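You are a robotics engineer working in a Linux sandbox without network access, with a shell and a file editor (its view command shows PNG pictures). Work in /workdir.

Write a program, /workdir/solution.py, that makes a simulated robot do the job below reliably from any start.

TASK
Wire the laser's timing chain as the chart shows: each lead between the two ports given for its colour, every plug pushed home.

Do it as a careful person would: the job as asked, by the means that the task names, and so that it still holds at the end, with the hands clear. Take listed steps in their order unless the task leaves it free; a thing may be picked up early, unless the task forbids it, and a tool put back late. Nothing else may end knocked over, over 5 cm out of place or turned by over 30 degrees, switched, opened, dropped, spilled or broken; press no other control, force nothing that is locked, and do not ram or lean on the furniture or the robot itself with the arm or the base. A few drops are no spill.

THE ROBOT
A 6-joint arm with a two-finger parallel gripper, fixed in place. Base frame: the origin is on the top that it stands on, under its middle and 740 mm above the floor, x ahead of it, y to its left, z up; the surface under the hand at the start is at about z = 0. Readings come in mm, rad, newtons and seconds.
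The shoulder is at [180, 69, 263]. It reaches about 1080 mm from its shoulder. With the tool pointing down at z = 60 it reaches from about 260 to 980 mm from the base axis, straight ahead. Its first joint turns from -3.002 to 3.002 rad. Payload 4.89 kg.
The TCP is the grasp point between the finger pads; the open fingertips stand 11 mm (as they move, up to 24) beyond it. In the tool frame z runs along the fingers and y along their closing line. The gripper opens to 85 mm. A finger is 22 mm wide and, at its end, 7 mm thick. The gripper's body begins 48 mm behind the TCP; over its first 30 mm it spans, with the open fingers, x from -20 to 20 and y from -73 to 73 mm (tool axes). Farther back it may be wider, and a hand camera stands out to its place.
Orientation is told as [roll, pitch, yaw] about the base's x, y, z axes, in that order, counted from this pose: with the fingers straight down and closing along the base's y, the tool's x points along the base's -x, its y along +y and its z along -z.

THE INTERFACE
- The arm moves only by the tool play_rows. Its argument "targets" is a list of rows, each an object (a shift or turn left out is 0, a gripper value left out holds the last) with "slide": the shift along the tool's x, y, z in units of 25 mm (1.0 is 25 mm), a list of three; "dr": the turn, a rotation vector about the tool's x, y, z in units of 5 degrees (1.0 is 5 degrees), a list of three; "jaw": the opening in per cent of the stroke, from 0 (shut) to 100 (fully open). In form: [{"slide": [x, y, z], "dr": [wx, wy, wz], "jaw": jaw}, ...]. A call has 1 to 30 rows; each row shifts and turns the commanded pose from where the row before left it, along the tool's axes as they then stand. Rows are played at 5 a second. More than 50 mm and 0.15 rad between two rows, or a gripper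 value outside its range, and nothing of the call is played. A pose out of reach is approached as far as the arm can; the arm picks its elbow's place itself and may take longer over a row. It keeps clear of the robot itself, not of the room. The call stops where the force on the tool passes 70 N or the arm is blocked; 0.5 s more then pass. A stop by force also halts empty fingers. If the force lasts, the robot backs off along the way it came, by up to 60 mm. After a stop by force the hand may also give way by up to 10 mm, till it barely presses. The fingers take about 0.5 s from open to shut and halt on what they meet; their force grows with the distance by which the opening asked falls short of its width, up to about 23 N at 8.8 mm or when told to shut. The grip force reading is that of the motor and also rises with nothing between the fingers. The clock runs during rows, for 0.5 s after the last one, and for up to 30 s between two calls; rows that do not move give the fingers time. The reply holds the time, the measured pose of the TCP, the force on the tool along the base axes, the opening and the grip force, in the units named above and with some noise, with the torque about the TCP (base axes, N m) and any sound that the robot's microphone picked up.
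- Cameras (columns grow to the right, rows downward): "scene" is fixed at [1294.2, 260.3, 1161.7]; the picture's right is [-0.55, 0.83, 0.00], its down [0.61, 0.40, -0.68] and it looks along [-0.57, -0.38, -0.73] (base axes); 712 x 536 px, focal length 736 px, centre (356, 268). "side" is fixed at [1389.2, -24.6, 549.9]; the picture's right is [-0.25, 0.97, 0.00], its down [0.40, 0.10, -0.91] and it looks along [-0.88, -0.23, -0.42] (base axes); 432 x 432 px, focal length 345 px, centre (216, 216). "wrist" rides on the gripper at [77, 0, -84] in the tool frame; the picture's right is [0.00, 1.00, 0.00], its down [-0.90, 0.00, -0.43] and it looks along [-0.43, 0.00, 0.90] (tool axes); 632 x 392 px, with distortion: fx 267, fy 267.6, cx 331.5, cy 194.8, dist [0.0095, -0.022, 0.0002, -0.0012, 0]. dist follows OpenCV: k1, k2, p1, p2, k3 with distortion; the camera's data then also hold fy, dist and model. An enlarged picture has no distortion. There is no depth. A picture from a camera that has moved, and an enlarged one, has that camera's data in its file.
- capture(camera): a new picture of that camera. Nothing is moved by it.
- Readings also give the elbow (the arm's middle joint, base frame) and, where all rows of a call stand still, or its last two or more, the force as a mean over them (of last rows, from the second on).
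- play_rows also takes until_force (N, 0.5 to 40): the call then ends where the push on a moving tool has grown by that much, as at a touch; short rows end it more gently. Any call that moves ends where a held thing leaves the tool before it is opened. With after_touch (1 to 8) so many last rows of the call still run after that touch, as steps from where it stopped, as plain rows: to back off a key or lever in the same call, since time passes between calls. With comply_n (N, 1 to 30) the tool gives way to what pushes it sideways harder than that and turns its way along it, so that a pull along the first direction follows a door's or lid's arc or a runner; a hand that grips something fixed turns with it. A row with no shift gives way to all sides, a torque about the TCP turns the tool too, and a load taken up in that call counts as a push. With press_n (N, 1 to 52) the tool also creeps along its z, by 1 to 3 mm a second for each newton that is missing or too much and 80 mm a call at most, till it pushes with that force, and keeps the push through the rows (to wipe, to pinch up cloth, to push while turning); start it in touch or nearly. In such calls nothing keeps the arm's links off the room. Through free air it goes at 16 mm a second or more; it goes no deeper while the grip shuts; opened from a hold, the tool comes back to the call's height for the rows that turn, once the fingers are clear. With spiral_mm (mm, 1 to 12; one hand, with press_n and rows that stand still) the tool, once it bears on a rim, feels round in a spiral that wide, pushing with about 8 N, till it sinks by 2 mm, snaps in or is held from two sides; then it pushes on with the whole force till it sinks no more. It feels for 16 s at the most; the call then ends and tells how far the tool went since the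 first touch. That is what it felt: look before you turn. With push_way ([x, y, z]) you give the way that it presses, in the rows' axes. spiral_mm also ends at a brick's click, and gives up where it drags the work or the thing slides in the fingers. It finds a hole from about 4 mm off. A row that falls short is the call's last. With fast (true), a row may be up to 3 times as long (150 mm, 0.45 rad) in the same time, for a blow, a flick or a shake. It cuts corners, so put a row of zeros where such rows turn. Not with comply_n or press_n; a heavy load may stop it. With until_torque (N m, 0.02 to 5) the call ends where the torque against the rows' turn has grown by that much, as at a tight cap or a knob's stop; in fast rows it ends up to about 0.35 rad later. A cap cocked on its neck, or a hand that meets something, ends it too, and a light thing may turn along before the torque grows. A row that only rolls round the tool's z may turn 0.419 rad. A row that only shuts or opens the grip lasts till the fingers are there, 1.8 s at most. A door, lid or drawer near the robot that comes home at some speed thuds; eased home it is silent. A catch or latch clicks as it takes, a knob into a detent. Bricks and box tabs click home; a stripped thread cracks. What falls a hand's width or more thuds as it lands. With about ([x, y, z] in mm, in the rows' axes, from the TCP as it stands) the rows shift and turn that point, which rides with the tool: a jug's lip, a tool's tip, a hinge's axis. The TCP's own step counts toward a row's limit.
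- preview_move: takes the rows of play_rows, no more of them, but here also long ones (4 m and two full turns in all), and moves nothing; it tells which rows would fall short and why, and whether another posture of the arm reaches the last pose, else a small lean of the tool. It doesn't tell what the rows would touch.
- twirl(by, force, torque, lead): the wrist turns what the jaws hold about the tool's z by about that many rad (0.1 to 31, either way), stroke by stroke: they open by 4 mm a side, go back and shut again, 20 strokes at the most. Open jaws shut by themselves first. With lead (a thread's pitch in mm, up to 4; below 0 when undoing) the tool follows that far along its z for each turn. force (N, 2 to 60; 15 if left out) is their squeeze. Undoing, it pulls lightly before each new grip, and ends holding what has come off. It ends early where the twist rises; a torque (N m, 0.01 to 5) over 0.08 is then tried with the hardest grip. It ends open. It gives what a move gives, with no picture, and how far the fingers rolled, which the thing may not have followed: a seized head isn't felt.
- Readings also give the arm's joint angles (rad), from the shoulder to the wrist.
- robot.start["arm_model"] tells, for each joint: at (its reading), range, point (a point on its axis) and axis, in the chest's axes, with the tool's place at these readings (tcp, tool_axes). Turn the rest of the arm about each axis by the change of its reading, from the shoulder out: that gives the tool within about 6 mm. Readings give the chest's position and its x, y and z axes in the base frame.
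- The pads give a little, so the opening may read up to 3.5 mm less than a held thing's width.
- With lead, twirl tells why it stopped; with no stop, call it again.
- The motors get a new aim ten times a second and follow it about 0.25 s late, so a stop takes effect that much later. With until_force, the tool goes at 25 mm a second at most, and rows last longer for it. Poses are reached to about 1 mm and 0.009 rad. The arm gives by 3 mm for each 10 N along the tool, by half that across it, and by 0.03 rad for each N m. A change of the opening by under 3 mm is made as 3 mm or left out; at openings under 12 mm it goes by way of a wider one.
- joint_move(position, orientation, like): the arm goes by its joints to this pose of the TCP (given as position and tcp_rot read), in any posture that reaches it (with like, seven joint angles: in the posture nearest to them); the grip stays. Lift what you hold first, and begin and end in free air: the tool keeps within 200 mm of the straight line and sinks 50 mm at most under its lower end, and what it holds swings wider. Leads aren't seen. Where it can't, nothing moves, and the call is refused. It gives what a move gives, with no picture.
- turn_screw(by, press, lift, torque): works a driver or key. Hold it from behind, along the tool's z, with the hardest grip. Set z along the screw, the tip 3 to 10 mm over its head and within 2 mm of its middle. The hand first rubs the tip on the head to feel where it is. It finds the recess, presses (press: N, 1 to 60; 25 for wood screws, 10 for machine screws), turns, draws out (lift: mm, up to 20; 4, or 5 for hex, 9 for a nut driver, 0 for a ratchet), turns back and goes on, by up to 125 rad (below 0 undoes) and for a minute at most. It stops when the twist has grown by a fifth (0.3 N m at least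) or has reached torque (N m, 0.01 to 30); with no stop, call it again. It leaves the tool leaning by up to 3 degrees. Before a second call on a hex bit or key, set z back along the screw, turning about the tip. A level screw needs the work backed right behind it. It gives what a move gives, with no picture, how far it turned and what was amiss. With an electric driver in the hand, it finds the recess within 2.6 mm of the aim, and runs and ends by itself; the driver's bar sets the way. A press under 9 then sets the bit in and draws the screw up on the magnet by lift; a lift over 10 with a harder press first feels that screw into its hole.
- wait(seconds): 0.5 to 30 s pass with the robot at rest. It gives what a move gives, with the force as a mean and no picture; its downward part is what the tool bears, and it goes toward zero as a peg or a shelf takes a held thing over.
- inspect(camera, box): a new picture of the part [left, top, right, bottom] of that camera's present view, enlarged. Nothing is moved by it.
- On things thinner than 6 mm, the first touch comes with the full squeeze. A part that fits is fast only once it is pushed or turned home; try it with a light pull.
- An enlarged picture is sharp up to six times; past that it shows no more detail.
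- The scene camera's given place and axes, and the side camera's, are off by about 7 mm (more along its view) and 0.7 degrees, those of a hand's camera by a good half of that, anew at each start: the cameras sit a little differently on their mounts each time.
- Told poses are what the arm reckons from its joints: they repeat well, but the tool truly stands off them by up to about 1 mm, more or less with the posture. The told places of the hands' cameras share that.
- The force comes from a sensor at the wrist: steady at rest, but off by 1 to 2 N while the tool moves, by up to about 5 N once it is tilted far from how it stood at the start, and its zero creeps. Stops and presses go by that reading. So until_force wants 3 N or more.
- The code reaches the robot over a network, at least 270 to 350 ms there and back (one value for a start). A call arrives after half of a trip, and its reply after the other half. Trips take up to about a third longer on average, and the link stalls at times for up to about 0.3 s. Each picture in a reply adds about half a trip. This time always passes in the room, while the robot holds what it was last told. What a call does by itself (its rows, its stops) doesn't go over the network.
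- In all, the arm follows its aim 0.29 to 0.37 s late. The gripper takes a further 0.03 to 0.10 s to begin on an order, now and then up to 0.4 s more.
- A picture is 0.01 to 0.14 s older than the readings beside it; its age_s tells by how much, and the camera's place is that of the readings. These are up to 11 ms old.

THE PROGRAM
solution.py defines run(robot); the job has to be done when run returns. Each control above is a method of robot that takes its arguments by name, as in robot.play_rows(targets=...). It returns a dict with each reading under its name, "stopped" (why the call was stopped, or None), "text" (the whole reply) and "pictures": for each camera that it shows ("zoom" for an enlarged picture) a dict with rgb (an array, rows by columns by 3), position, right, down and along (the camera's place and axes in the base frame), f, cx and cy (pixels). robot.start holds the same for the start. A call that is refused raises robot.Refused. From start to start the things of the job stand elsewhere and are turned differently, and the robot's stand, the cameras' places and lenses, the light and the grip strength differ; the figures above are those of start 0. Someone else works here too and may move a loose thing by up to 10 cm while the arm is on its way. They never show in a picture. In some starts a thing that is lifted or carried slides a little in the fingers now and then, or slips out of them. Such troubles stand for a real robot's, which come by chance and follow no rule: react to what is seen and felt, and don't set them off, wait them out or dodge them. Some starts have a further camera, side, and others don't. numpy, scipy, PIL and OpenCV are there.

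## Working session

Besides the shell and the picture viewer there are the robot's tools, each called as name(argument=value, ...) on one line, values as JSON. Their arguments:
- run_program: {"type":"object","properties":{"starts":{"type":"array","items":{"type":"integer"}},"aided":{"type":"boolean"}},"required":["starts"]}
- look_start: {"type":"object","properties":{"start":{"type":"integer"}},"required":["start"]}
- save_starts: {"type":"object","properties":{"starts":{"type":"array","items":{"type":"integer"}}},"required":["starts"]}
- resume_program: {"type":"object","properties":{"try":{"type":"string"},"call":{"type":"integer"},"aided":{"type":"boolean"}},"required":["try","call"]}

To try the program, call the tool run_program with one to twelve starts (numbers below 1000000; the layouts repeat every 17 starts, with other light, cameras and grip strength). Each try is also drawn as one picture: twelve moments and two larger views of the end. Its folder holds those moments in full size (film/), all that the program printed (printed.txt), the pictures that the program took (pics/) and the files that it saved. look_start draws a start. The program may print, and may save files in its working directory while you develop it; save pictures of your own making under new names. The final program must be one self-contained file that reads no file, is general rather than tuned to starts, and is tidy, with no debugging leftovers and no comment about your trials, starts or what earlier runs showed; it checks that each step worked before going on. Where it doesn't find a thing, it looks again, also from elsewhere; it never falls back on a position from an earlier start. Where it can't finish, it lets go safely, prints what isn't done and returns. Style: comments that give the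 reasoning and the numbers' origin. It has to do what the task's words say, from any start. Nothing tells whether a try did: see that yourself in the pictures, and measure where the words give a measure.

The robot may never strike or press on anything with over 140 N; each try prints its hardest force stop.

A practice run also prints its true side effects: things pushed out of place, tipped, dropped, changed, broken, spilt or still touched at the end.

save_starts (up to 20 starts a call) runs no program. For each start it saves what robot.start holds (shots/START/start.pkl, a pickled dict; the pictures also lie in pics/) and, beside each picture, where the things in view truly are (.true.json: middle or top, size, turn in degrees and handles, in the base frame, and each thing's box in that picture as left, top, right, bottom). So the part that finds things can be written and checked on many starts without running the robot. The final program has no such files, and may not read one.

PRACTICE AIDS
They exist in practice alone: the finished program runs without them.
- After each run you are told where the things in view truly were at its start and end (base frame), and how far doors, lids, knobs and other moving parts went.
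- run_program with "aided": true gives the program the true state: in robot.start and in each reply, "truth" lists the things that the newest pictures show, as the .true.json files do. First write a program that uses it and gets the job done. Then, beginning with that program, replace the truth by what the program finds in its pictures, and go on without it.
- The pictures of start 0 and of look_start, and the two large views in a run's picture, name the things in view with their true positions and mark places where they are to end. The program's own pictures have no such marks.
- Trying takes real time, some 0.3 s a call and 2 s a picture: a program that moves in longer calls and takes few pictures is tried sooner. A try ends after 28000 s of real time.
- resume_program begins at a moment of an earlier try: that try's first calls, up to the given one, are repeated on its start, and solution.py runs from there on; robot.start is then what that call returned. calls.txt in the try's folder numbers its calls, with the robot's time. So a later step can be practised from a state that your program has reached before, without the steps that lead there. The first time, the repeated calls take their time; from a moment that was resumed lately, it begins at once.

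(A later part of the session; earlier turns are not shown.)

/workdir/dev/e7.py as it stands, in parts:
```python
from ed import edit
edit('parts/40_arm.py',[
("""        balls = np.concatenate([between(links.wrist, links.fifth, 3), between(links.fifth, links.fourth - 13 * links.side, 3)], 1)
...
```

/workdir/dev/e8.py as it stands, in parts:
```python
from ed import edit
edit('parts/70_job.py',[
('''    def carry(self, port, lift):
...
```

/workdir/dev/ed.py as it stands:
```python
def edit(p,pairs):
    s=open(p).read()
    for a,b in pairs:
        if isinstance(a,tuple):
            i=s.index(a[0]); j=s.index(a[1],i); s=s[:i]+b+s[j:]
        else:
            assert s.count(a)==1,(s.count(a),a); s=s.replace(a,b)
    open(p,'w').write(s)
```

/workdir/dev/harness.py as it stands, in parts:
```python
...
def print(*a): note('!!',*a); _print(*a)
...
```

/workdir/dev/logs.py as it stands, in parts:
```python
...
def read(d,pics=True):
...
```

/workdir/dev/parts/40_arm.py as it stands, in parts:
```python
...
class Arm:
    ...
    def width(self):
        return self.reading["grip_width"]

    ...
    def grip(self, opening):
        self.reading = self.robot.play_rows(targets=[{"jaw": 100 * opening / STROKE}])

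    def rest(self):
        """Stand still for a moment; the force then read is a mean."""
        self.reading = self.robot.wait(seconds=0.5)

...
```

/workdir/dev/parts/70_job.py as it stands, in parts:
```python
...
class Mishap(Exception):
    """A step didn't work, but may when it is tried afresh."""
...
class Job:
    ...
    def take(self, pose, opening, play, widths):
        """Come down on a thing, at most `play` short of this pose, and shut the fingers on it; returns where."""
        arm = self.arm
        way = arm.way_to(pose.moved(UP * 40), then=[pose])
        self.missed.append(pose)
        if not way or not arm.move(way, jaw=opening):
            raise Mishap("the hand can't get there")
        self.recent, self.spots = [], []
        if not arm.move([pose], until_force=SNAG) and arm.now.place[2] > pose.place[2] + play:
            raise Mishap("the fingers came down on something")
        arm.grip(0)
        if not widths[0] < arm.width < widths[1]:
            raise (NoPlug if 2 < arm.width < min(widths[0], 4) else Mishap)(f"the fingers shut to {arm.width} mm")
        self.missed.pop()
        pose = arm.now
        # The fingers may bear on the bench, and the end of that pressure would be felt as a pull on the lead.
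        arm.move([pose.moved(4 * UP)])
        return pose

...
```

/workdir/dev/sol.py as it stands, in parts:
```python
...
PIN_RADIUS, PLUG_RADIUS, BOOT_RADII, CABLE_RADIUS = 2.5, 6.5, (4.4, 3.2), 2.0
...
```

```bash
cd /workdir/dev && f=$(find ../runs/052_start6043 -name notes.txt); sed -n 56,68p $f | cut -c1-200; grep -n "FINGER_END\|^PLUG_RADIUS\|^CABLE_RADIUS" parts/10_head.py; python3 - <<'E'
from logs import read
import cv2, numpy as np
L=read('052_start6043',True)
ims=[]
for i in (233,235,237,244,246,248):
    p=L[i][2]['pictures']['zoom']['rgb']
    im=cv2.resize(p[...,::-1].copy(),(600,372))
    cv2.putText(im,str(i),(5,20),0,0.7,(0,255,255),2); ims.append(im)
cv2.imwrite('m1.png',np.vstack([np.hstack(ims[:3]),np.hstack(ims[3:])]))
print(L[240][2]['text'][:900])
E
```

```text
[231]   sits E [-0.1  0.5  1.6] [1.   1.   1.   1.   0.85 0.86 0.86]
[231]   out E 0.8
[233] == white CH 2 [-127.  276.] 51 0.92 
[237]   measured [ 416.7 -128.6    6.9] 1.4 2 [1.   1.   0.73 1.   1.   0.86 0.93]
[237]   hold Hold(tilt=12, back=39, sink=2.4) 0 0
[240] !! white lead to CH 2: the fingers shut to 0.0 mm
[244] == white CH 2 [-118.  266.] 57 0.89 
[248]   measured [ 425.3 -139.1    6.6] 1.5 2 [1.   1.   0.73 1.   1.   1.   1.  ]
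[249]   hold Hold(tilt=12, back=39, sink=2.4) 0 0
[256]   held [ 0.1 -0.7 -0.8] 1.7 0.39 12.9 28.9
[256]   ports [[-0.3, 0.0, 0.2]]
[257]   start [-0.2  2.  -0.2] [-0.3  3.   0.2] 0.0 [5. 5.] None False
[271]   push True 2.0/0 0.9/-1 -0.8/-0 -1.8/3 -2.9/5 -3.2/7 -4.3/9 -4.7/10 -5.2/12 -5.5/14 -8.8/9 -9.9/9 -10.0/14 -10.0/16 [-3. 16.  1.]
47:FINGER_END = 24.0  # the nearly shut fingertips stand this far beyond the TCP
clock: 426.2
position: [413.7, -125.4, 35.9]
tcp_rot: [0.004, -0.239, -0.689]
ft_force: [-2.0, 0.9, 8.4]
mean force: [-4.01, -0.15, 13.77]
ft_torque: [0.0, -0.1, 0.01]
grip_width: 0.0
gripper_force: 23.3
joint angles: [-0.712, 0.483, 0.0, 2.663, 3.388, 1.562, -0.021]
elbow: [213.9, -124.1, 638.9]
joints allow a turn about the tool's z of: [2.967, -2.967]
chest position: [-0.0, -0.0, 263.0]
chest axes: [[1.0, 0.0, -0.0001], [0.0, 1.0, 0.0001], [0.0001, -0.0001, 1.0]]
stops so far: 1, the hardest at 104 N
stopped in row 1: the force on the tool passed its limit at 104 N (the readings are from after the stop); the commanded pose is now the measured one
```

View /workdir/dev/m1.png

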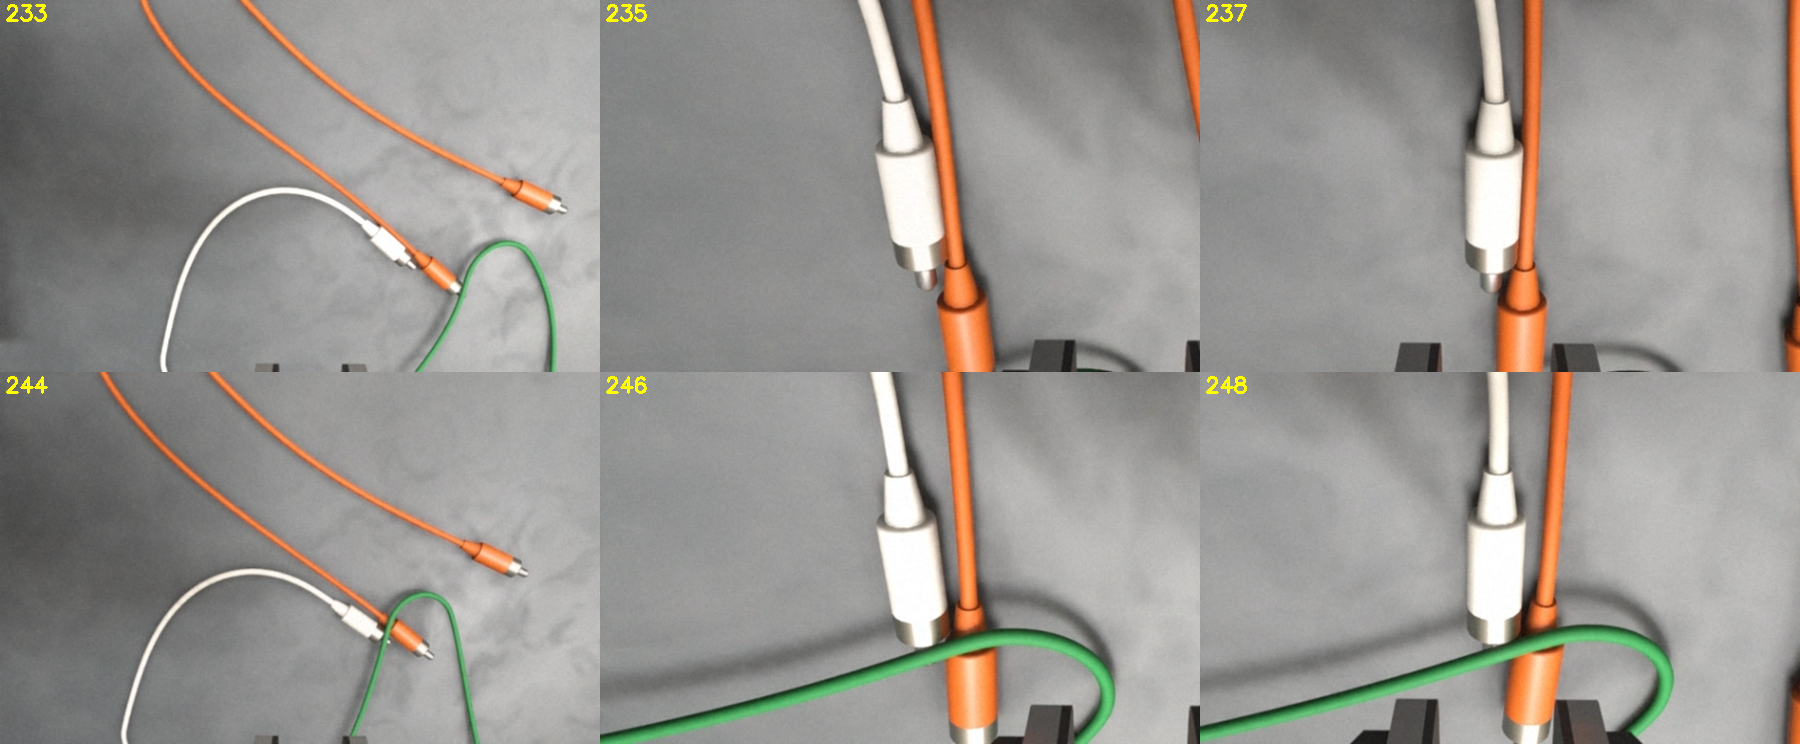

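```bash
cd /workdir/dev && cat > t80.py <<'E'
from logs import read
import os, re, sys
import numpy as np
runs=sorted(os.listdir('../runs'))
nshut=0
for r in runs:
    if not os.path.exists(f'../runs/{r}/log.pkl'): continue
    if int(r[:3])<int(sys.argv[1]): continue
    L=read(r,False)
    for i,(n,kw,rep) in enumerate(L):
        if isinstance(rep,dict) and rep.get('stopped') and 'passed its limit' in rep['stopped']:
            t=kw.get('targets',[])
            prev=[x for x in L[:i] if isinstance(x[2],dict) and 'position' in x[2]][-1][2]
            print(r,i,n,len(t),t[0] if len(t)==1 and 'slide' not in t[0] else '',re.search(r'at (\d+) N',rep['stopped']).group(1),'N z',prev['position'][2],'->',rep['position'][2],'w',prev['grip_width'],rep['grip_width'],'F before',prev['ft_force'])
E
time python3 t80.py 20
```

```text
035_start39 1036 play_rows 1 {'jaw': 22.352941176470587} 70 N z 36.5 -> 37.4 w 12.7 18.9 F before [0.4, 0.5, 1.4]
049_start5138 383 play_rows 3  70 N z 49.8 -> 50.6 w 12.8 12.8 F before [6.6, 21.6, -16.7]
052_start6043 240 play_rows 1 {'jaw': 0.0} 104 N z 30.3 -> 35.9 w 18.2 0.0 F before [-0.3, -0.1, 0.5]
real	0m10.568s
user	0m10.018s
sys	0m0.501s
```

```bash
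cd /workdir/dev && cat > t81.py <<'E'
from logs import read
import os, re, sys, math
import numpy as np
from scipy.spatial.transform import Rotation
runs=sorted(os.listdir('../runs'))
rows=[];nr=0
for r in runs:
    if not os.path.exists(f'../runs/{r}/log.pkl'): continue
    if int(r[:3])<int(sys.argv[1]): continue
    L=read(r,False); nr+=1
    prev=None
    for i,(n,kw,rep) in enumerate(L):
        if not(isinstance(rep,dict) and 'position' in rep): continue
        t=kw.get('targets',[])
        if n=='play_rows' and len(t)>=1 and t[-1].get('jaw')==0 and prev and prev['position'][2]<45:
            R=Rotation.from_euler('xyz',prev['tcp_rot']).as_matrix()@np.diag([-1,1,-1])
            cz=(np.array(prev['position'])+R@[11,0,24])[2]
            rows.append((r,i,round(cz,1),round(rep['position'][2]-prev['position'][2],1),rep['ft_force'][2],rep.get('mean force',[0,0,0])[2],prev['grip_width'],rep['grip_width']))
        prev=rep
print(nr,'tries',len(rows),'grips')
cz=np.array([x[2] for x in rows]); dz=np.array([x[3] for x in rows]); f=np.array([x[4] for x in rows]); w=np.array([x[7] for x in rows])
for a,b in((-5,0.5),(0.5,2),(2,3.5),(3.5,5.5),(5.5,30)):
    m=(cz>=a)&(cz<b)
    if m.any(): print(a,b,m.sum(),'dz',np.percentile(dz[m],[50,90,99,100]),'Fz',np.percentile(f[m],[50,90,99,100]).round(1),'empty',(w[m]<1).sum())
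for x in sorted(rows,key=lambda x:-x[3])[:14]: print(x)
print()
for x in sorted(rows,key=lambda x:-x[4])[:10]: print(x)
E
python3 t81.py 20
```

```text
160 tries 2557 grips
-5 0.5 388 dz [0.1   0.2   0.626 1.2  ] Fz [0.6 1.8 3.6 8. ] empty 0
0.5 2 1755 dz [0.  0.2 0.4 1.1] Fz [ 0.5  1.7  3.4 19.6] empty 1
2 3.5 80 dz [0.    0.4   1.342 1.5  ] Fz [0.8 4.3 5.6 6.1] empty 2
3.5 5.5 314 dz [0.    0.2   0.974 5.6  ] Fz [ 0.6  2.1  5.1 14. ] empty 2
5.5 30 20 dz [0.    0.2   0.362 0.4  ] Fz [0.3 1.3 2.1 2.2] empty 1
('052_start6043', 240, np.float64(4.4), 5.6, 8.4, 13.77, 18.2, 0.0)
('036_start92', 410, np.float64(4.5), 2.6, 14.0, 8.64, 19.0, 0.0)
('035_start58', 425, np.float64(2.0), 1.5, 4.5, 4.4, 38.8, 2.9)
('045_start4135', 119, np.float64(2.1), 1.3, 6.1, 5.75, 38.7, 0.0)
('024_start8', 210, np.float64(0.2), 1.2, 1.4, 1.39, 18.4, 12.8)
('047_start5110', 139, np.float64(1.3), 1.1, 2.4, 1.8, 19.6, 12.9)
('024_start6', 132, np.float64(0.1), 1.0, 0.2, 1.51, 15.2, 3.2)
('027_start181', 256, np.float64(0.3), 1.0, -0.2, 3.82, 14.8, 2.9)
('040_start3022', 49, np.float64(0.9), 1.0, 0.2, 0.28, 19.5, 12.8)
('045_start4028', 137, np.float64(4.3), 1.0, 1.8, 1.8, 30.4, 12.8)
('052_start6026', 207, np.float64(4.0), 1.0, 3.3, 2.15, 24.4, 12.8)
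('040_start3023', 214, np.float64(1.8), 0.9, 2.8, 2.25, 19.4, 13.0)
('020_start0', 300, np.float64(0.1), 0.8, 0.1, 3.52, 24.1, 3.1)
('020_start0', 476, np.float64(2.0), 0.8, 1.0, 1.3, 24.4, 3.9)

('027_start180', 178, np.float64(0.5), -0.2, 19.6, 3.4, 14.8, 3.2)
('036_start92', 410, np.float64(4.5), 2.6, 14.0, 8.64, 19.0, 0.0)
('052_start6043', 240, np.float64(4.4), 5.6, 8.4, 13.77, 18.2, 0.0)
('027_start180', 186, np.float64(0.4), 0.0, 8.0, 4.35, 15.2, 3.2)
('028_start340', 73, np.float64(1.8), 0.3, 6.7, 6.93, 20.8, 2.9)
('045_start4135', 119, np.float64(2.1), 1.3, 6.1, 5.75, 38.7, 0.0)
('024_start0', 66, np.float64(2.7), -0.1, 5.5, 5.49, 14.8, 2.8)
('035_start39', 1091, np.float64(2.1), 0.1, 5.5, 5.24, 15.1, 3.2)
('020_start0', 464, np.float64(3.3), 0.3, 5.4, 3.49, 24.4, 3.6)
('024_start6', 264, np.float64(3.2), 0.0, 5.2, 4.9, 19.5, 12.8)
```

```bash
cd /workdir/dev && sed -n 236,246p ../runs/052_start6043/calls.txt | cut -c1-160; sed -n 405,414p ../runs/036_start92/calls.txt | cut -c1-160;  python3 logs.py 036_start92 405 412 | cut -c1-200; sed -n 25,60p parts/10_head.py
```

```text
236 420.5 s play_rows
237 420.8 s inspect
238 422.1 s play_rows
239 424.6 s play_rows
240 426.2 s play_rows
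241 427.9 s play_rows
242 430.0 s play_rows
243 432.6 s play_rows
244 432.9 s inspect
245 436.3 s play_rows
246 436.6 s inspect
405 787.0 s play_rows
406 787.3 s inspect
407 787.9 s preview_move
408 789.1 s play_rows
409 791.8 s play_rows
410 793.2 s play_rows
411 795.3 s play_rows
412 797.5 s play_rows
413 800.8 s play_rows
414 801.1 s inspect
405 play_rows 2 {} t 787.0 [447.2, -75.7, 86.4] [0.005, -0.352, -0.103] F [-1.2, 0.7, 0.4] w 19.0  {}
406 inspect {'camera': 'wrist', 'box': [241, 113, 424, 227]}
407 preview 12 every row is in reach
408 play_rows 1 {} t 789.1 [449.5, -75.8, 67.0] [0.003, -0.363, -0.094] F [-1.8, 0.0, 0.0] w 19.0  {}
409 play_rows 1 {'until_force': 6.0} t 791.8 [449.6, -76.0, 30.9] [0.0, -0.372, -0.084] F [-1.1, 0.1, 2.8] w 19.0 stopped in row 1: the force on the tool changed by as much a {'stopped in row 1': "the
410 play_rows 1 {} t 793.2 [448.5, -76.0, 33.5] [-0.002, -0.374, -0.084] F [-6.4, 0.6, 14.0] w 0.0  {}
411 play_rows 1 {} t 795.3 [448.3, -75.9, 33.9] [0.0, -0.37, -0.084] F [-1.7, 0.1, -0.2] w 18.7  {}
    "orange": ("MONITOR", "CH 1"),
}

# The instruments, measured on rectified pictures of their panels. In an instrument's own frame u runs along
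# the panel (to the left as one faces it) from its middle, n out of the panel, and z up from the bench.
# name: (middle in the row's frame, width, height, ports' u, knobs' u and z)
INSTRUMENTS = {
    "laser driver": (250.0, 210.0, 128.0, {"LAMP": 30.0, "Q-SWITCH": -30.0}, [(-75.0, 100.0)]),
    "delay generator": (0.0, 250.0, 104.0, {"A": 90.0, "B": 45.0, "C": 0.0, "D": -45.0, "E": -90.0}, [(-100.0, 83.0)]),
    "gate unit": (-205.0, 130.0, 104.0, {"GATE": 30.0, "MONITOR": -30.0}, []),
    "oscilloscope": (-395.0, 220.0, 144.0, {"CH 1": 60.0, "CH 2": 5.0, "TRIG": -50.0},
                     [(u, z) for u in (-55.0, -83.0) for z in (87.0, 113.0)]),
}
INSTRUMENT_DEPTH = 200.0
KNOB_RADIUS, KNOB_LENGTH = 7.0, 10.0
PORT_HEIGHT, HOLE_RADIUS, RING_RADIUS = 40.0, 3.25, 7.45

# A plug, measured on enlarged pictures, from its tip backward: pin, metal collar, coloured barrel, boot.
PIN_END, COLLAR_END, BARREL_END, BOOT_END = 9.0, 17.0, 41.0, 52.0
PIN_RADIUS, PLUG_RADIUS, BOOT_RADII, CABLE_RADIUS = 2.5, 6.5, (4.4, 3.2), 2.0

STROKE = 85.0
FINGER_END = 24.0  # the nearly shut fingertips stand this far beyond the TCP
FINGER_HALF_WIDTH, FINGER_THICKNESS = 11.0, 6.5
OPEN = 19.0  # the opening for taking a plug: 3 mm of play a side, and little room needed beside it


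def unit(v):
    return v / np.linalg.norm(v, axis=-1, keepdims=True)


def level(heading):
    """The level direction with this heading."""
    return np.array([math.cos(heading), math.sin(heading), 0.0])
```

```bash
cd /workdir && cat > solution.py <<'E'
def run(robot):
    def show(r): print(r['clock'], r['position'], r['ft_force'], r['grip_width'], r['gripper_force'], r['stopped'])
    show(robot.start)
    show(robot.play_rows(targets=[{"jaw": 0}]))
E
```

```text
(no output)
```

resume_program(try="052_start6043", call=239)

```text
start 6043: the program ran to its end; ended at 426 s after 1 calls; force stops 1, the hardest at 104 N; side effects: tc white a is still touched; picture: runs/053_start6043/film.png
truly, at the start (base frame, mm): green lead middle [591.0, -154.0, 3.0]; green plug middle [451.0, -231.0, 7.0], turned -43.0 degrees; green plug middle [477.0, -266.0, 7.0], turned 116.0 degrees; white lead middle [243.0, -65.0, 3.0]; white plug middle [395.0, -115.0, 7.0], turned 67.0 degrees; white plug middle [380.0, -149.0, 7.0], turned -152.0 degrees; red lead middle [810.0, -188.0, 3.0]; red plug middle [652.0, -213.0, 7.0], turned 140.0 degrees; red plug middle [664.0, -254.0, 7.0], turned 114.0 degrees; orange lead middle [355.0, -51.0, 3.0]; orange plug middle [503.0, -114.0, 7.0], turned 108.0 degrees; orange plug middle [481.0, -151.0, 7.0], turned 71.0 degrees; yellow lead middle [730.0, -201.0, 3.0]; yellow plug middle [590.0, -277.0, 6.0], turned 127.0 degrees; yellow plug middle [614.0, -312.0, 6.0], turned 129.0 degrees; blue lead middle [220.0, -288.0, 3.0]
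truly, at the end (base frame, mm): green lead middle [467.0, -237.0, 17.0]; green plug middle [370.0, -388.0, 40.0], turned 164.0 degrees; green plug middle [545.0, -388.0, 39.0], turned 141.0 degrees; white lead middle [336.0, -218.0, 12.0]; white plug middle [428.0, -139.0, 6.0], turned 58.0 degrees; white plug middle [455.0, -388.0, 39.0], turned 41.0 degrees; red lead middle [810.0, -188.0, 3.0]; red plug middle [652.0, -213.0, 7.0], turned 140.0 degrees; red plug middle [664.0, -254.0, 7.0], turned 114.0 degrees; orange lead middle [357.0, -37.0, 3.0]; orange plug middle [517.0, -95.0, 7.0], turned -124.0 degrees; orange plug middle [461.0, -150.0, 6.0], turned 54.0 degrees; yellow lead middle [730.0, -201.0, 3.0]; yellow plug middle [590.0, -277.0, 6.0], turned 127.0 degrees; yellow plug middle [614.0, -312.0, 6.0], turned 129.0 degrees; blue lead middle [281.0, -309.0, 19.0]
424.6 [413.2, -125.4, 30.2] [-0.3, -0.1, 0.5] 18.2 0.0 None
426.2 [413.7, -125.2, 35.9] [-2.0, 0.9, 8.4] 0.0 23.1 stopped in row 1: the force on the tool passed its limit at 104 N (the readings are from after the stop); the commanded pose is now the measured one
```

```bash
cd /workdir && cat > solution.py <<'E'
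def run(robot):
    def show(r): print(r['clock'], r['position'], r['ft_force'], r['grip_width'], r['gripper_force'], r['stopped'])
    show(robot.start)
    for w in (15, 12, 9, 0):
        show(robot.play_rows(targets=[{"jaw": w / 0.85}]))
E
```

```text
(no output)
```

resume_program(try="052_start6043", call=239)

```text
start 6043: the program ran to its end; ended at 430 s after 4 calls; force stops 0; side effects: tc white a is still touched; tc orange lead is still touched; picture: runs/054_start6043/film.png
truly, at the start (base frame, mm): green lead middle [591.0, -154.0, 3.0]; green plug middle [451.0, -231.0, 7.0], turned -43.0 degrees; green plug middle [477.0, -266.0, 7.0], turned 116.0 degrees; white lead middle [243.0, -65.0, 3.0]; white plug middle [395.0, -115.0, 7.0], turned 67.0 degrees; white plug middle [380.0, -149.0, 7.0], turned -152.0 degrees; red lead middle [810.0, -188.0, 3.0]; red plug middle [652.0, -213.0, 7.0], turned 140.0 degrees; red plug middle [664.0, -254.0, 7.0], turned 114.0 degrees; orange lead middle [355.0, -51.0, 3.0]; orange plug middle [503.0, -114.0, 7.0], turned 108.0 degrees; orange plug middle [481.0, -151.0, 7.0], turned 71.0 degrees; yellow lead middle [730.0, -201.0, 3.0]; yellow plug middle [590.0, -277.0, 6.0], turned 127.0 degrees; yellow plug middle [614.0, -312.0, 6.0], turned 129.0 degrees; blue lead middle [220.0, -288.0, 3.0]
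truly, at the end (base frame, mm): green lead middle [486.0, -241.0, 17.0]; green plug middle [370.0, -388.0, 40.0], turned 164.0 degrees; green plug middle [545.0, -388.0, 39.0], turned 141.0 degrees; white lead middle [335.0, -213.0, 12.0]; white plug middle [419.0, -130.0, 7.0], turned -139.0 degrees; white plug middle [455.0, -388.0, 39.0], turned 41.0 degrees; red lead middle [810.0, -188.0, 3.0]; red plug middle [652.0, -213.0, 7.0], turned 140.0 degrees; red plug middle [664.0, -254.0, 7.0], turned 114.0 degrees; orange lead middle [356.0, -37.0, 3.0]; orange plug middle [518.0, -95.0, 7.0], turned -172.0 degrees; orange plug middle [458.0, -151.0, 7.0], turned -131.0 degrees; yellow lead middle [730.0, -201.0, 3.0]; yellow plug middle [590.0, -277.0, 6.0], turned 127.0 degrees; yellow plug middle [614.0, -312.0, 6.0], turned 129.0 degrees; blue lead middle [281.0, -310.0, 19.0]
424.6 [413.2, -125.4, 30.2] [-0.3, -0.1, 0.5] 18.2 0.0 None
426.3 [413.1, -125.3, 30.1] [-0.4, -0.2, 0.2] 14.8 0.1 None
427.4 [413.1, -125.3, 30.1] [-0.4, -0.4, 0.2] 12.9 2.5 None
428.7 [413.1, -125.3, 30.2] [-0.1, 0.0, 0.1] 12.9 19.3 None
429.8 [413.1, -125.3, 30.2] [-0.4, -0.2, 0.3] 12.9 19.0 None
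```

```bash
cd /workdir && cat > solution.py <<'E'
def run(robot):
    def show(r): print(r['clock'], r['position'], r['ft_force'], r['grip_width'], r['gripper_force'], r['stopped'])
    show(robot.start)
    for w in (12, 0):
        show(robot.play_rows(targets=[{"jaw": w / 0.85}]))
E
```

```text
(no output)
```

resume_program(try="052_start6043", call=239)

```text
start 6043: the program ran to its end; ended at 428 s after 2 calls; force stops 0; side effects: tc white a is still touched; tc orange lead is still touched; picture: runs/055_start6043/film.png
truly, at the start (base frame, mm): green lead middle [591.0, -154.0, 3.0]; green plug middle [451.0, -231.0, 7.0], turned -43.0 degrees; green plug middle [477.0, -266.0, 7.0], turned 116.0 degrees; white lead middle [243.0, -65.0, 3.0]; white plug middle [395.0, -115.0, 7.0], turned 67.0 degrees; white plug middle [380.0, -149.0, 7.0], turned -152.0 degrees; red lead middle [810.0, -188.0, 3.0]; red plug middle [652.0, -213.0, 7.0], turned 140.0 degrees; red plug middle [664.0, -254.0, 7.0], turned 114.0 degrees; orange lead middle [355.0, -51.0, 3.0]; orange plug middle [503.0, -114.0, 7.0], turned 108.0 degrees; orange plug middle [481.0, -151.0, 7.0], turned 71.0 degrees; yellow lead middle [730.0, -201.0, 3.0]; yellow plug middle [590.0, -277.0, 6.0], turned 127.0 degrees; yellow plug middle [614.0, -312.0, 6.0], turned 129.0 degrees; blue lead middle [220.0, -288.0, 3.0]
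truly, at the end (base frame, mm): green lead middle [486.0, -241.0, 17.0]; green plug middle [370.0, -388.0, 40.0], turned 164.0 degrees; green plug middle [545.0, -388.0, 39.0], turned 141.0 degrees; white lead middle [335.0, -213.0, 12.0]; white plug middle [419.0, -130.0, 7.0], turned -133.0 degrees; white plug middle [455.0, -388.0, 39.0], turned 42.0 degrees; red lead middle [810.0, -188.0, 3.0]; red plug middle [652.0, -213.0, 7.0], turned 140.0 degrees; red plug middle [664.0, -254.0, 7.0], turned 114.0 degrees; orange lead middle [356.0, -37.0, 3.0]; orange plug middle [518.0, -95.0, 7.0], turned -142.0 degrees; orange plug middle [458.0, -151.0, 7.0], turned -161.0 degrees; yellow lead middle [730.0, -201.0, 3.0]; yellow plug middle [590.0, -277.0, 6.0], turned 127.0 degrees; yellow plug middle [614.0, -312.0, 6.0], turned 129.0 degrees; blue lead middle [281.0, -310.0, 19.0]
424.6 [413.2, -125.4, 30.2] [-0.3, -0.1, 0.5] 18.2 0.0 None
425.9 [413.1, -125.3, 30.1] [-0.2, -0.3, -0.1] 12.9 2.5 None
427.7 [413.1, -125.3, 30.1] [-0.5, 0.1, 0.2] 12.9 26.0 None
```

resume_program(try="036_start92", call=409)

```text
start 92: the program ran to its end; ended at 795 s after 2 calls; force stops 0; side effects: tc orange a is still touched; picture: runs/056_start92/film.png
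truly, at the start (base frame, mm): green lead middle [838.0, -11.0, 3.0]; green plug middle [681.0, 18.0, 7.0], turned -82.0 degrees; green plug middle [679.0, -25.0, 7.0], turned 77.0 degrees; white lead middle [245.0, -24.0, 3.0]; white plug middle [386.0, 59.0, 7.0], turned -79.0 degrees; white plug middle [396.0, 17.0, 7.0], turned 107.0 degrees; red lead middle [622.0, -248.0, 3.0]; red plug middle [468.0, -211.0, 7.0], turned 78.0 degrees; red plug middle [459.0, -253.0, 7.0], turned 34.0 degrees; orange lead middle [317.0, -2.0, 4.0]; orange plug middle [471.0, -51.0, 6.0], turned -113.0 degrees; orange plug middle [449.0, -89.0, 7.0], turned -112.0 degrees; yellow lead middle [815.0, -228.0, 3.0]; yellow plug middle [658.0, -193.0, 7.0], turned -53.0 degrees; yellow plug middle [656.0, -246.0, 7.0], turned 114.0 degrees; blue lead middle [236.0, -205.0, 3.0]
truly, at the end (base frame, mm): green lead middle [471.0, -149.0, 18.0]; green plug middle [370.0, -288.0, 40.0], turned -178.0 degrees; green plug middle [545.0, -288.0, 40.0], turned 20.0 degrees; white lead middle [286.0, -182.0, 20.0]; white plug middle [154.0, -256.0, 40.0], turned -10.0 degrees; white plug middle [455.0, -288.0, 40.0], turned 4.0 degrees; red lead middle [781.0, -238.0, 12.0]; red plug middle [815.0, -288.0, 40.0], turned 0.0 degrees; red plug middle [635.0, -288.0, 40.0], turned 1.0 degrees; orange lead middle [317.0, -100.0, 4.0]; orange plug middle [475.0, -78.0, 8.0], turned -104.0 degrees; orange plug middle [426.0, 12.0, 7.0], turned 129.0 degrees; yellow lead middle [738.0, -198.0, 14.0]; yellow plug middle [755.0, -288.0, 40.0], turned 4.0 degrees; yellow plug middle [590.0, -288.0, 40.0], turned 7.0 degrees; blue lead middle [306.0, -192.0, 14.0]
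791.8 [449.5, -76.2, 31.2] [-1.1, 0.1, 2.8] 19.0 0.0 stopped in row 1: the force on the tool changed by as much as was asked; the commanded pose now lies on the row's line, as far along as the tool got
793.2 [449.4, -75.9, 30.4] [-1.4, 0.3, 1.5] 11.9 0.2 None
794.5 [449.0, -75.6, 33.3] [-7.2, 1.6, 17.2] 0.0 31.2 None
```

```bash
cd /workdir && cat > solution.py <<'E'
def run(robot):
    def show(r): print(r['clock'], r['position'], r['ft_force'], r.get('mean force'), r['grip_width'], r['gripper_force'], r['stopped'])
    show(robot.start)
    for w in (12, 8, 4, 0):
        show(robot.play_rows(targets=[{"jaw": w / 0.85}]))
E
```

```text
(no output)
```

resume_program(try="036_start92", call=409)

```text
start 92: the program ran to its end; ended at 798 s after 4 calls; force stops 0; side effects: tc orange a is still touched; tc orange lead is still touched; picture: runs/057_start92/film.png
truly, at the start (base frame, mm): green lead middle [838.0, -11.0, 3.0]; green plug middle [681.0, 18.0, 7.0], turned -82.0 degrees; green plug middle [679.0, -25.0, 7.0], turned 77.0 degrees; white lead middle [245.0, -24.0, 3.0]; white plug middle [386.0, 59.0, 7.0], turned -79.0 degrees; white plug middle [396.0, 17.0, 7.0], turned 107.0 degrees; red lead middle [622.0, -248.0, 3.0]; red plug middle [468.0, -211.0, 7.0], turned 78.0 degrees; red plug middle [459.0, -253.0, 7.0], turned 34.0 degrees; orange lead middle [317.0, -2.0, 4.0]; orange plug middle [471.0, -51.0, 6.0], turned -113.0 degrees; orange plug middle [449.0, -89.0, 7.0], turned -112.0 degrees; yellow lead middle [815.0, -228.0, 3.0]; yellow plug middle [658.0, -193.0, 7.0], turned -53.0 degrees; yellow plug middle [656.0, -246.0, 7.0], turned 114.0 degrees; blue lead middle [236.0, -205.0, 3.0]
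truly, at the end (base frame, mm): green lead middle [472.0, -148.0, 17.0]; green plug middle [370.0, -288.0, 40.0], turned -178.0 degrees; green plug middle [545.0, -288.0, 40.0], turned 20.0 degrees; white lead middle [287.0, -182.0, 20.0]; white plug middle [455.0, -288.0, 40.0], turned 5.0 degrees; red lead middle [781.0, -238.0, 12.0]; red plug middle [815.0, -288.0, 40.0], turned 0.0 degrees; red plug middle [635.0, -288.0, 40.0], turned 1.0 degrees; orange lead middle [319.0, -102.0, 4.0]; orange plug middle [478.0, -77.0, 8.0], turned -111.0 degrees; orange plug middle [427.0, 12.0, 7.0], turned 131.0 degrees; yellow lead middle [738.0, -198.0, 14.0]; yellow plug middle [755.0, -288.0, 40.0], turned 4.0 degrees; yellow plug middle [590.0, -288.0, 40.0], turned 7.0 degrees; blue lead middle [306.0, -192.0, 15.0]; blue plug middle [500.0, -288.0, 40.0], turned 175.0 degrees
791.8 [449.5, -76.2, 31.2] [-1.1, 0.1, 2.8] None 19.0 0.0 stopped in row 1: the force on the tool changed by as much as was asked; the commanded pose now lies on the row's line, as far along as the tool got
793.2 [449.4, -75.9, 30.4] [-1.4, 0.3, 1.5] [-1.43, 0.25, 1.81] 11.9 0.2 None
794.7 [449.1, -75.9, 33.3] [-4.3, 0.3, 8.8] [-2.7, 0.78, 4.65] 4.1 12.3 None
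796.5 [449.2, -75.8, 33.2] [-6.2, 1.2, 11.0] [-4.82, 0.86, 10.71] 0.0 31.2 None
797.6 [448.9, -75.9, 32.6] [-5.7, 1.0, 10.9] [-3.89, 1.08, 9.42] 0.0 31.0 None
```

```bash
cd /workdir/dev && python3 - <<'E'
from ed import edit
edit('parts/40_arm.py',[
('''    def rest(self):
''','''    def shut(self):
        """Shut the fingers. At full speed they may jump a plug with a hard knock, so they pause just under its width."""
        self.grip(2 * PLUG_RADIUS - 1)
        self.grip(0)

    def rest(self):
'''),
])
edit('parts/70_job.py',[
('''            raise Mishap("the fingers came down on something")
        arm.grip(0)
''','''            raise Mishap("the fingers came down on something")
        arm.shut()
'''),
('''                    arm.grip(0)
                    if arm.width < 11:''','''                    arm.shut()
                    if arm.width < 11:'''),
])
E
grep -n "grip(0)" parts/*.py; ./build.sh empty.py; cat build.sh; python3 -c "
for L in (0,2,4,7,8):
    print(L,[s for s in range(7000,7100) if s%17==L])"
```

```text
parts/40_arm.py:329:        self.grip(0)
2057 ../solution.py
#!/bin/bash
# usage: build.sh [experiment.py|final]
cd /workdir/dev
if [ "$1" = final ]; then python3 strip.py; else cat parts/*.py $1 harness.py > ../solution.py; fi
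cat parts/*.py > sol.py
python3 -m py_compile ../solution.py && wc -l ../solution.py
0 [7004, 7021, 7038, 7055, 7072, 7089]
2 [7006, 7023, 7040, 7057, 7074, 7091]
4 [7008, 7025, 7042, 7059, 7076, 7093]
7 [7011, 7028, 7045, 7062, 7079, 7096]
8 [7012, 7029, 7046, 7063, 7080, 7097]
```

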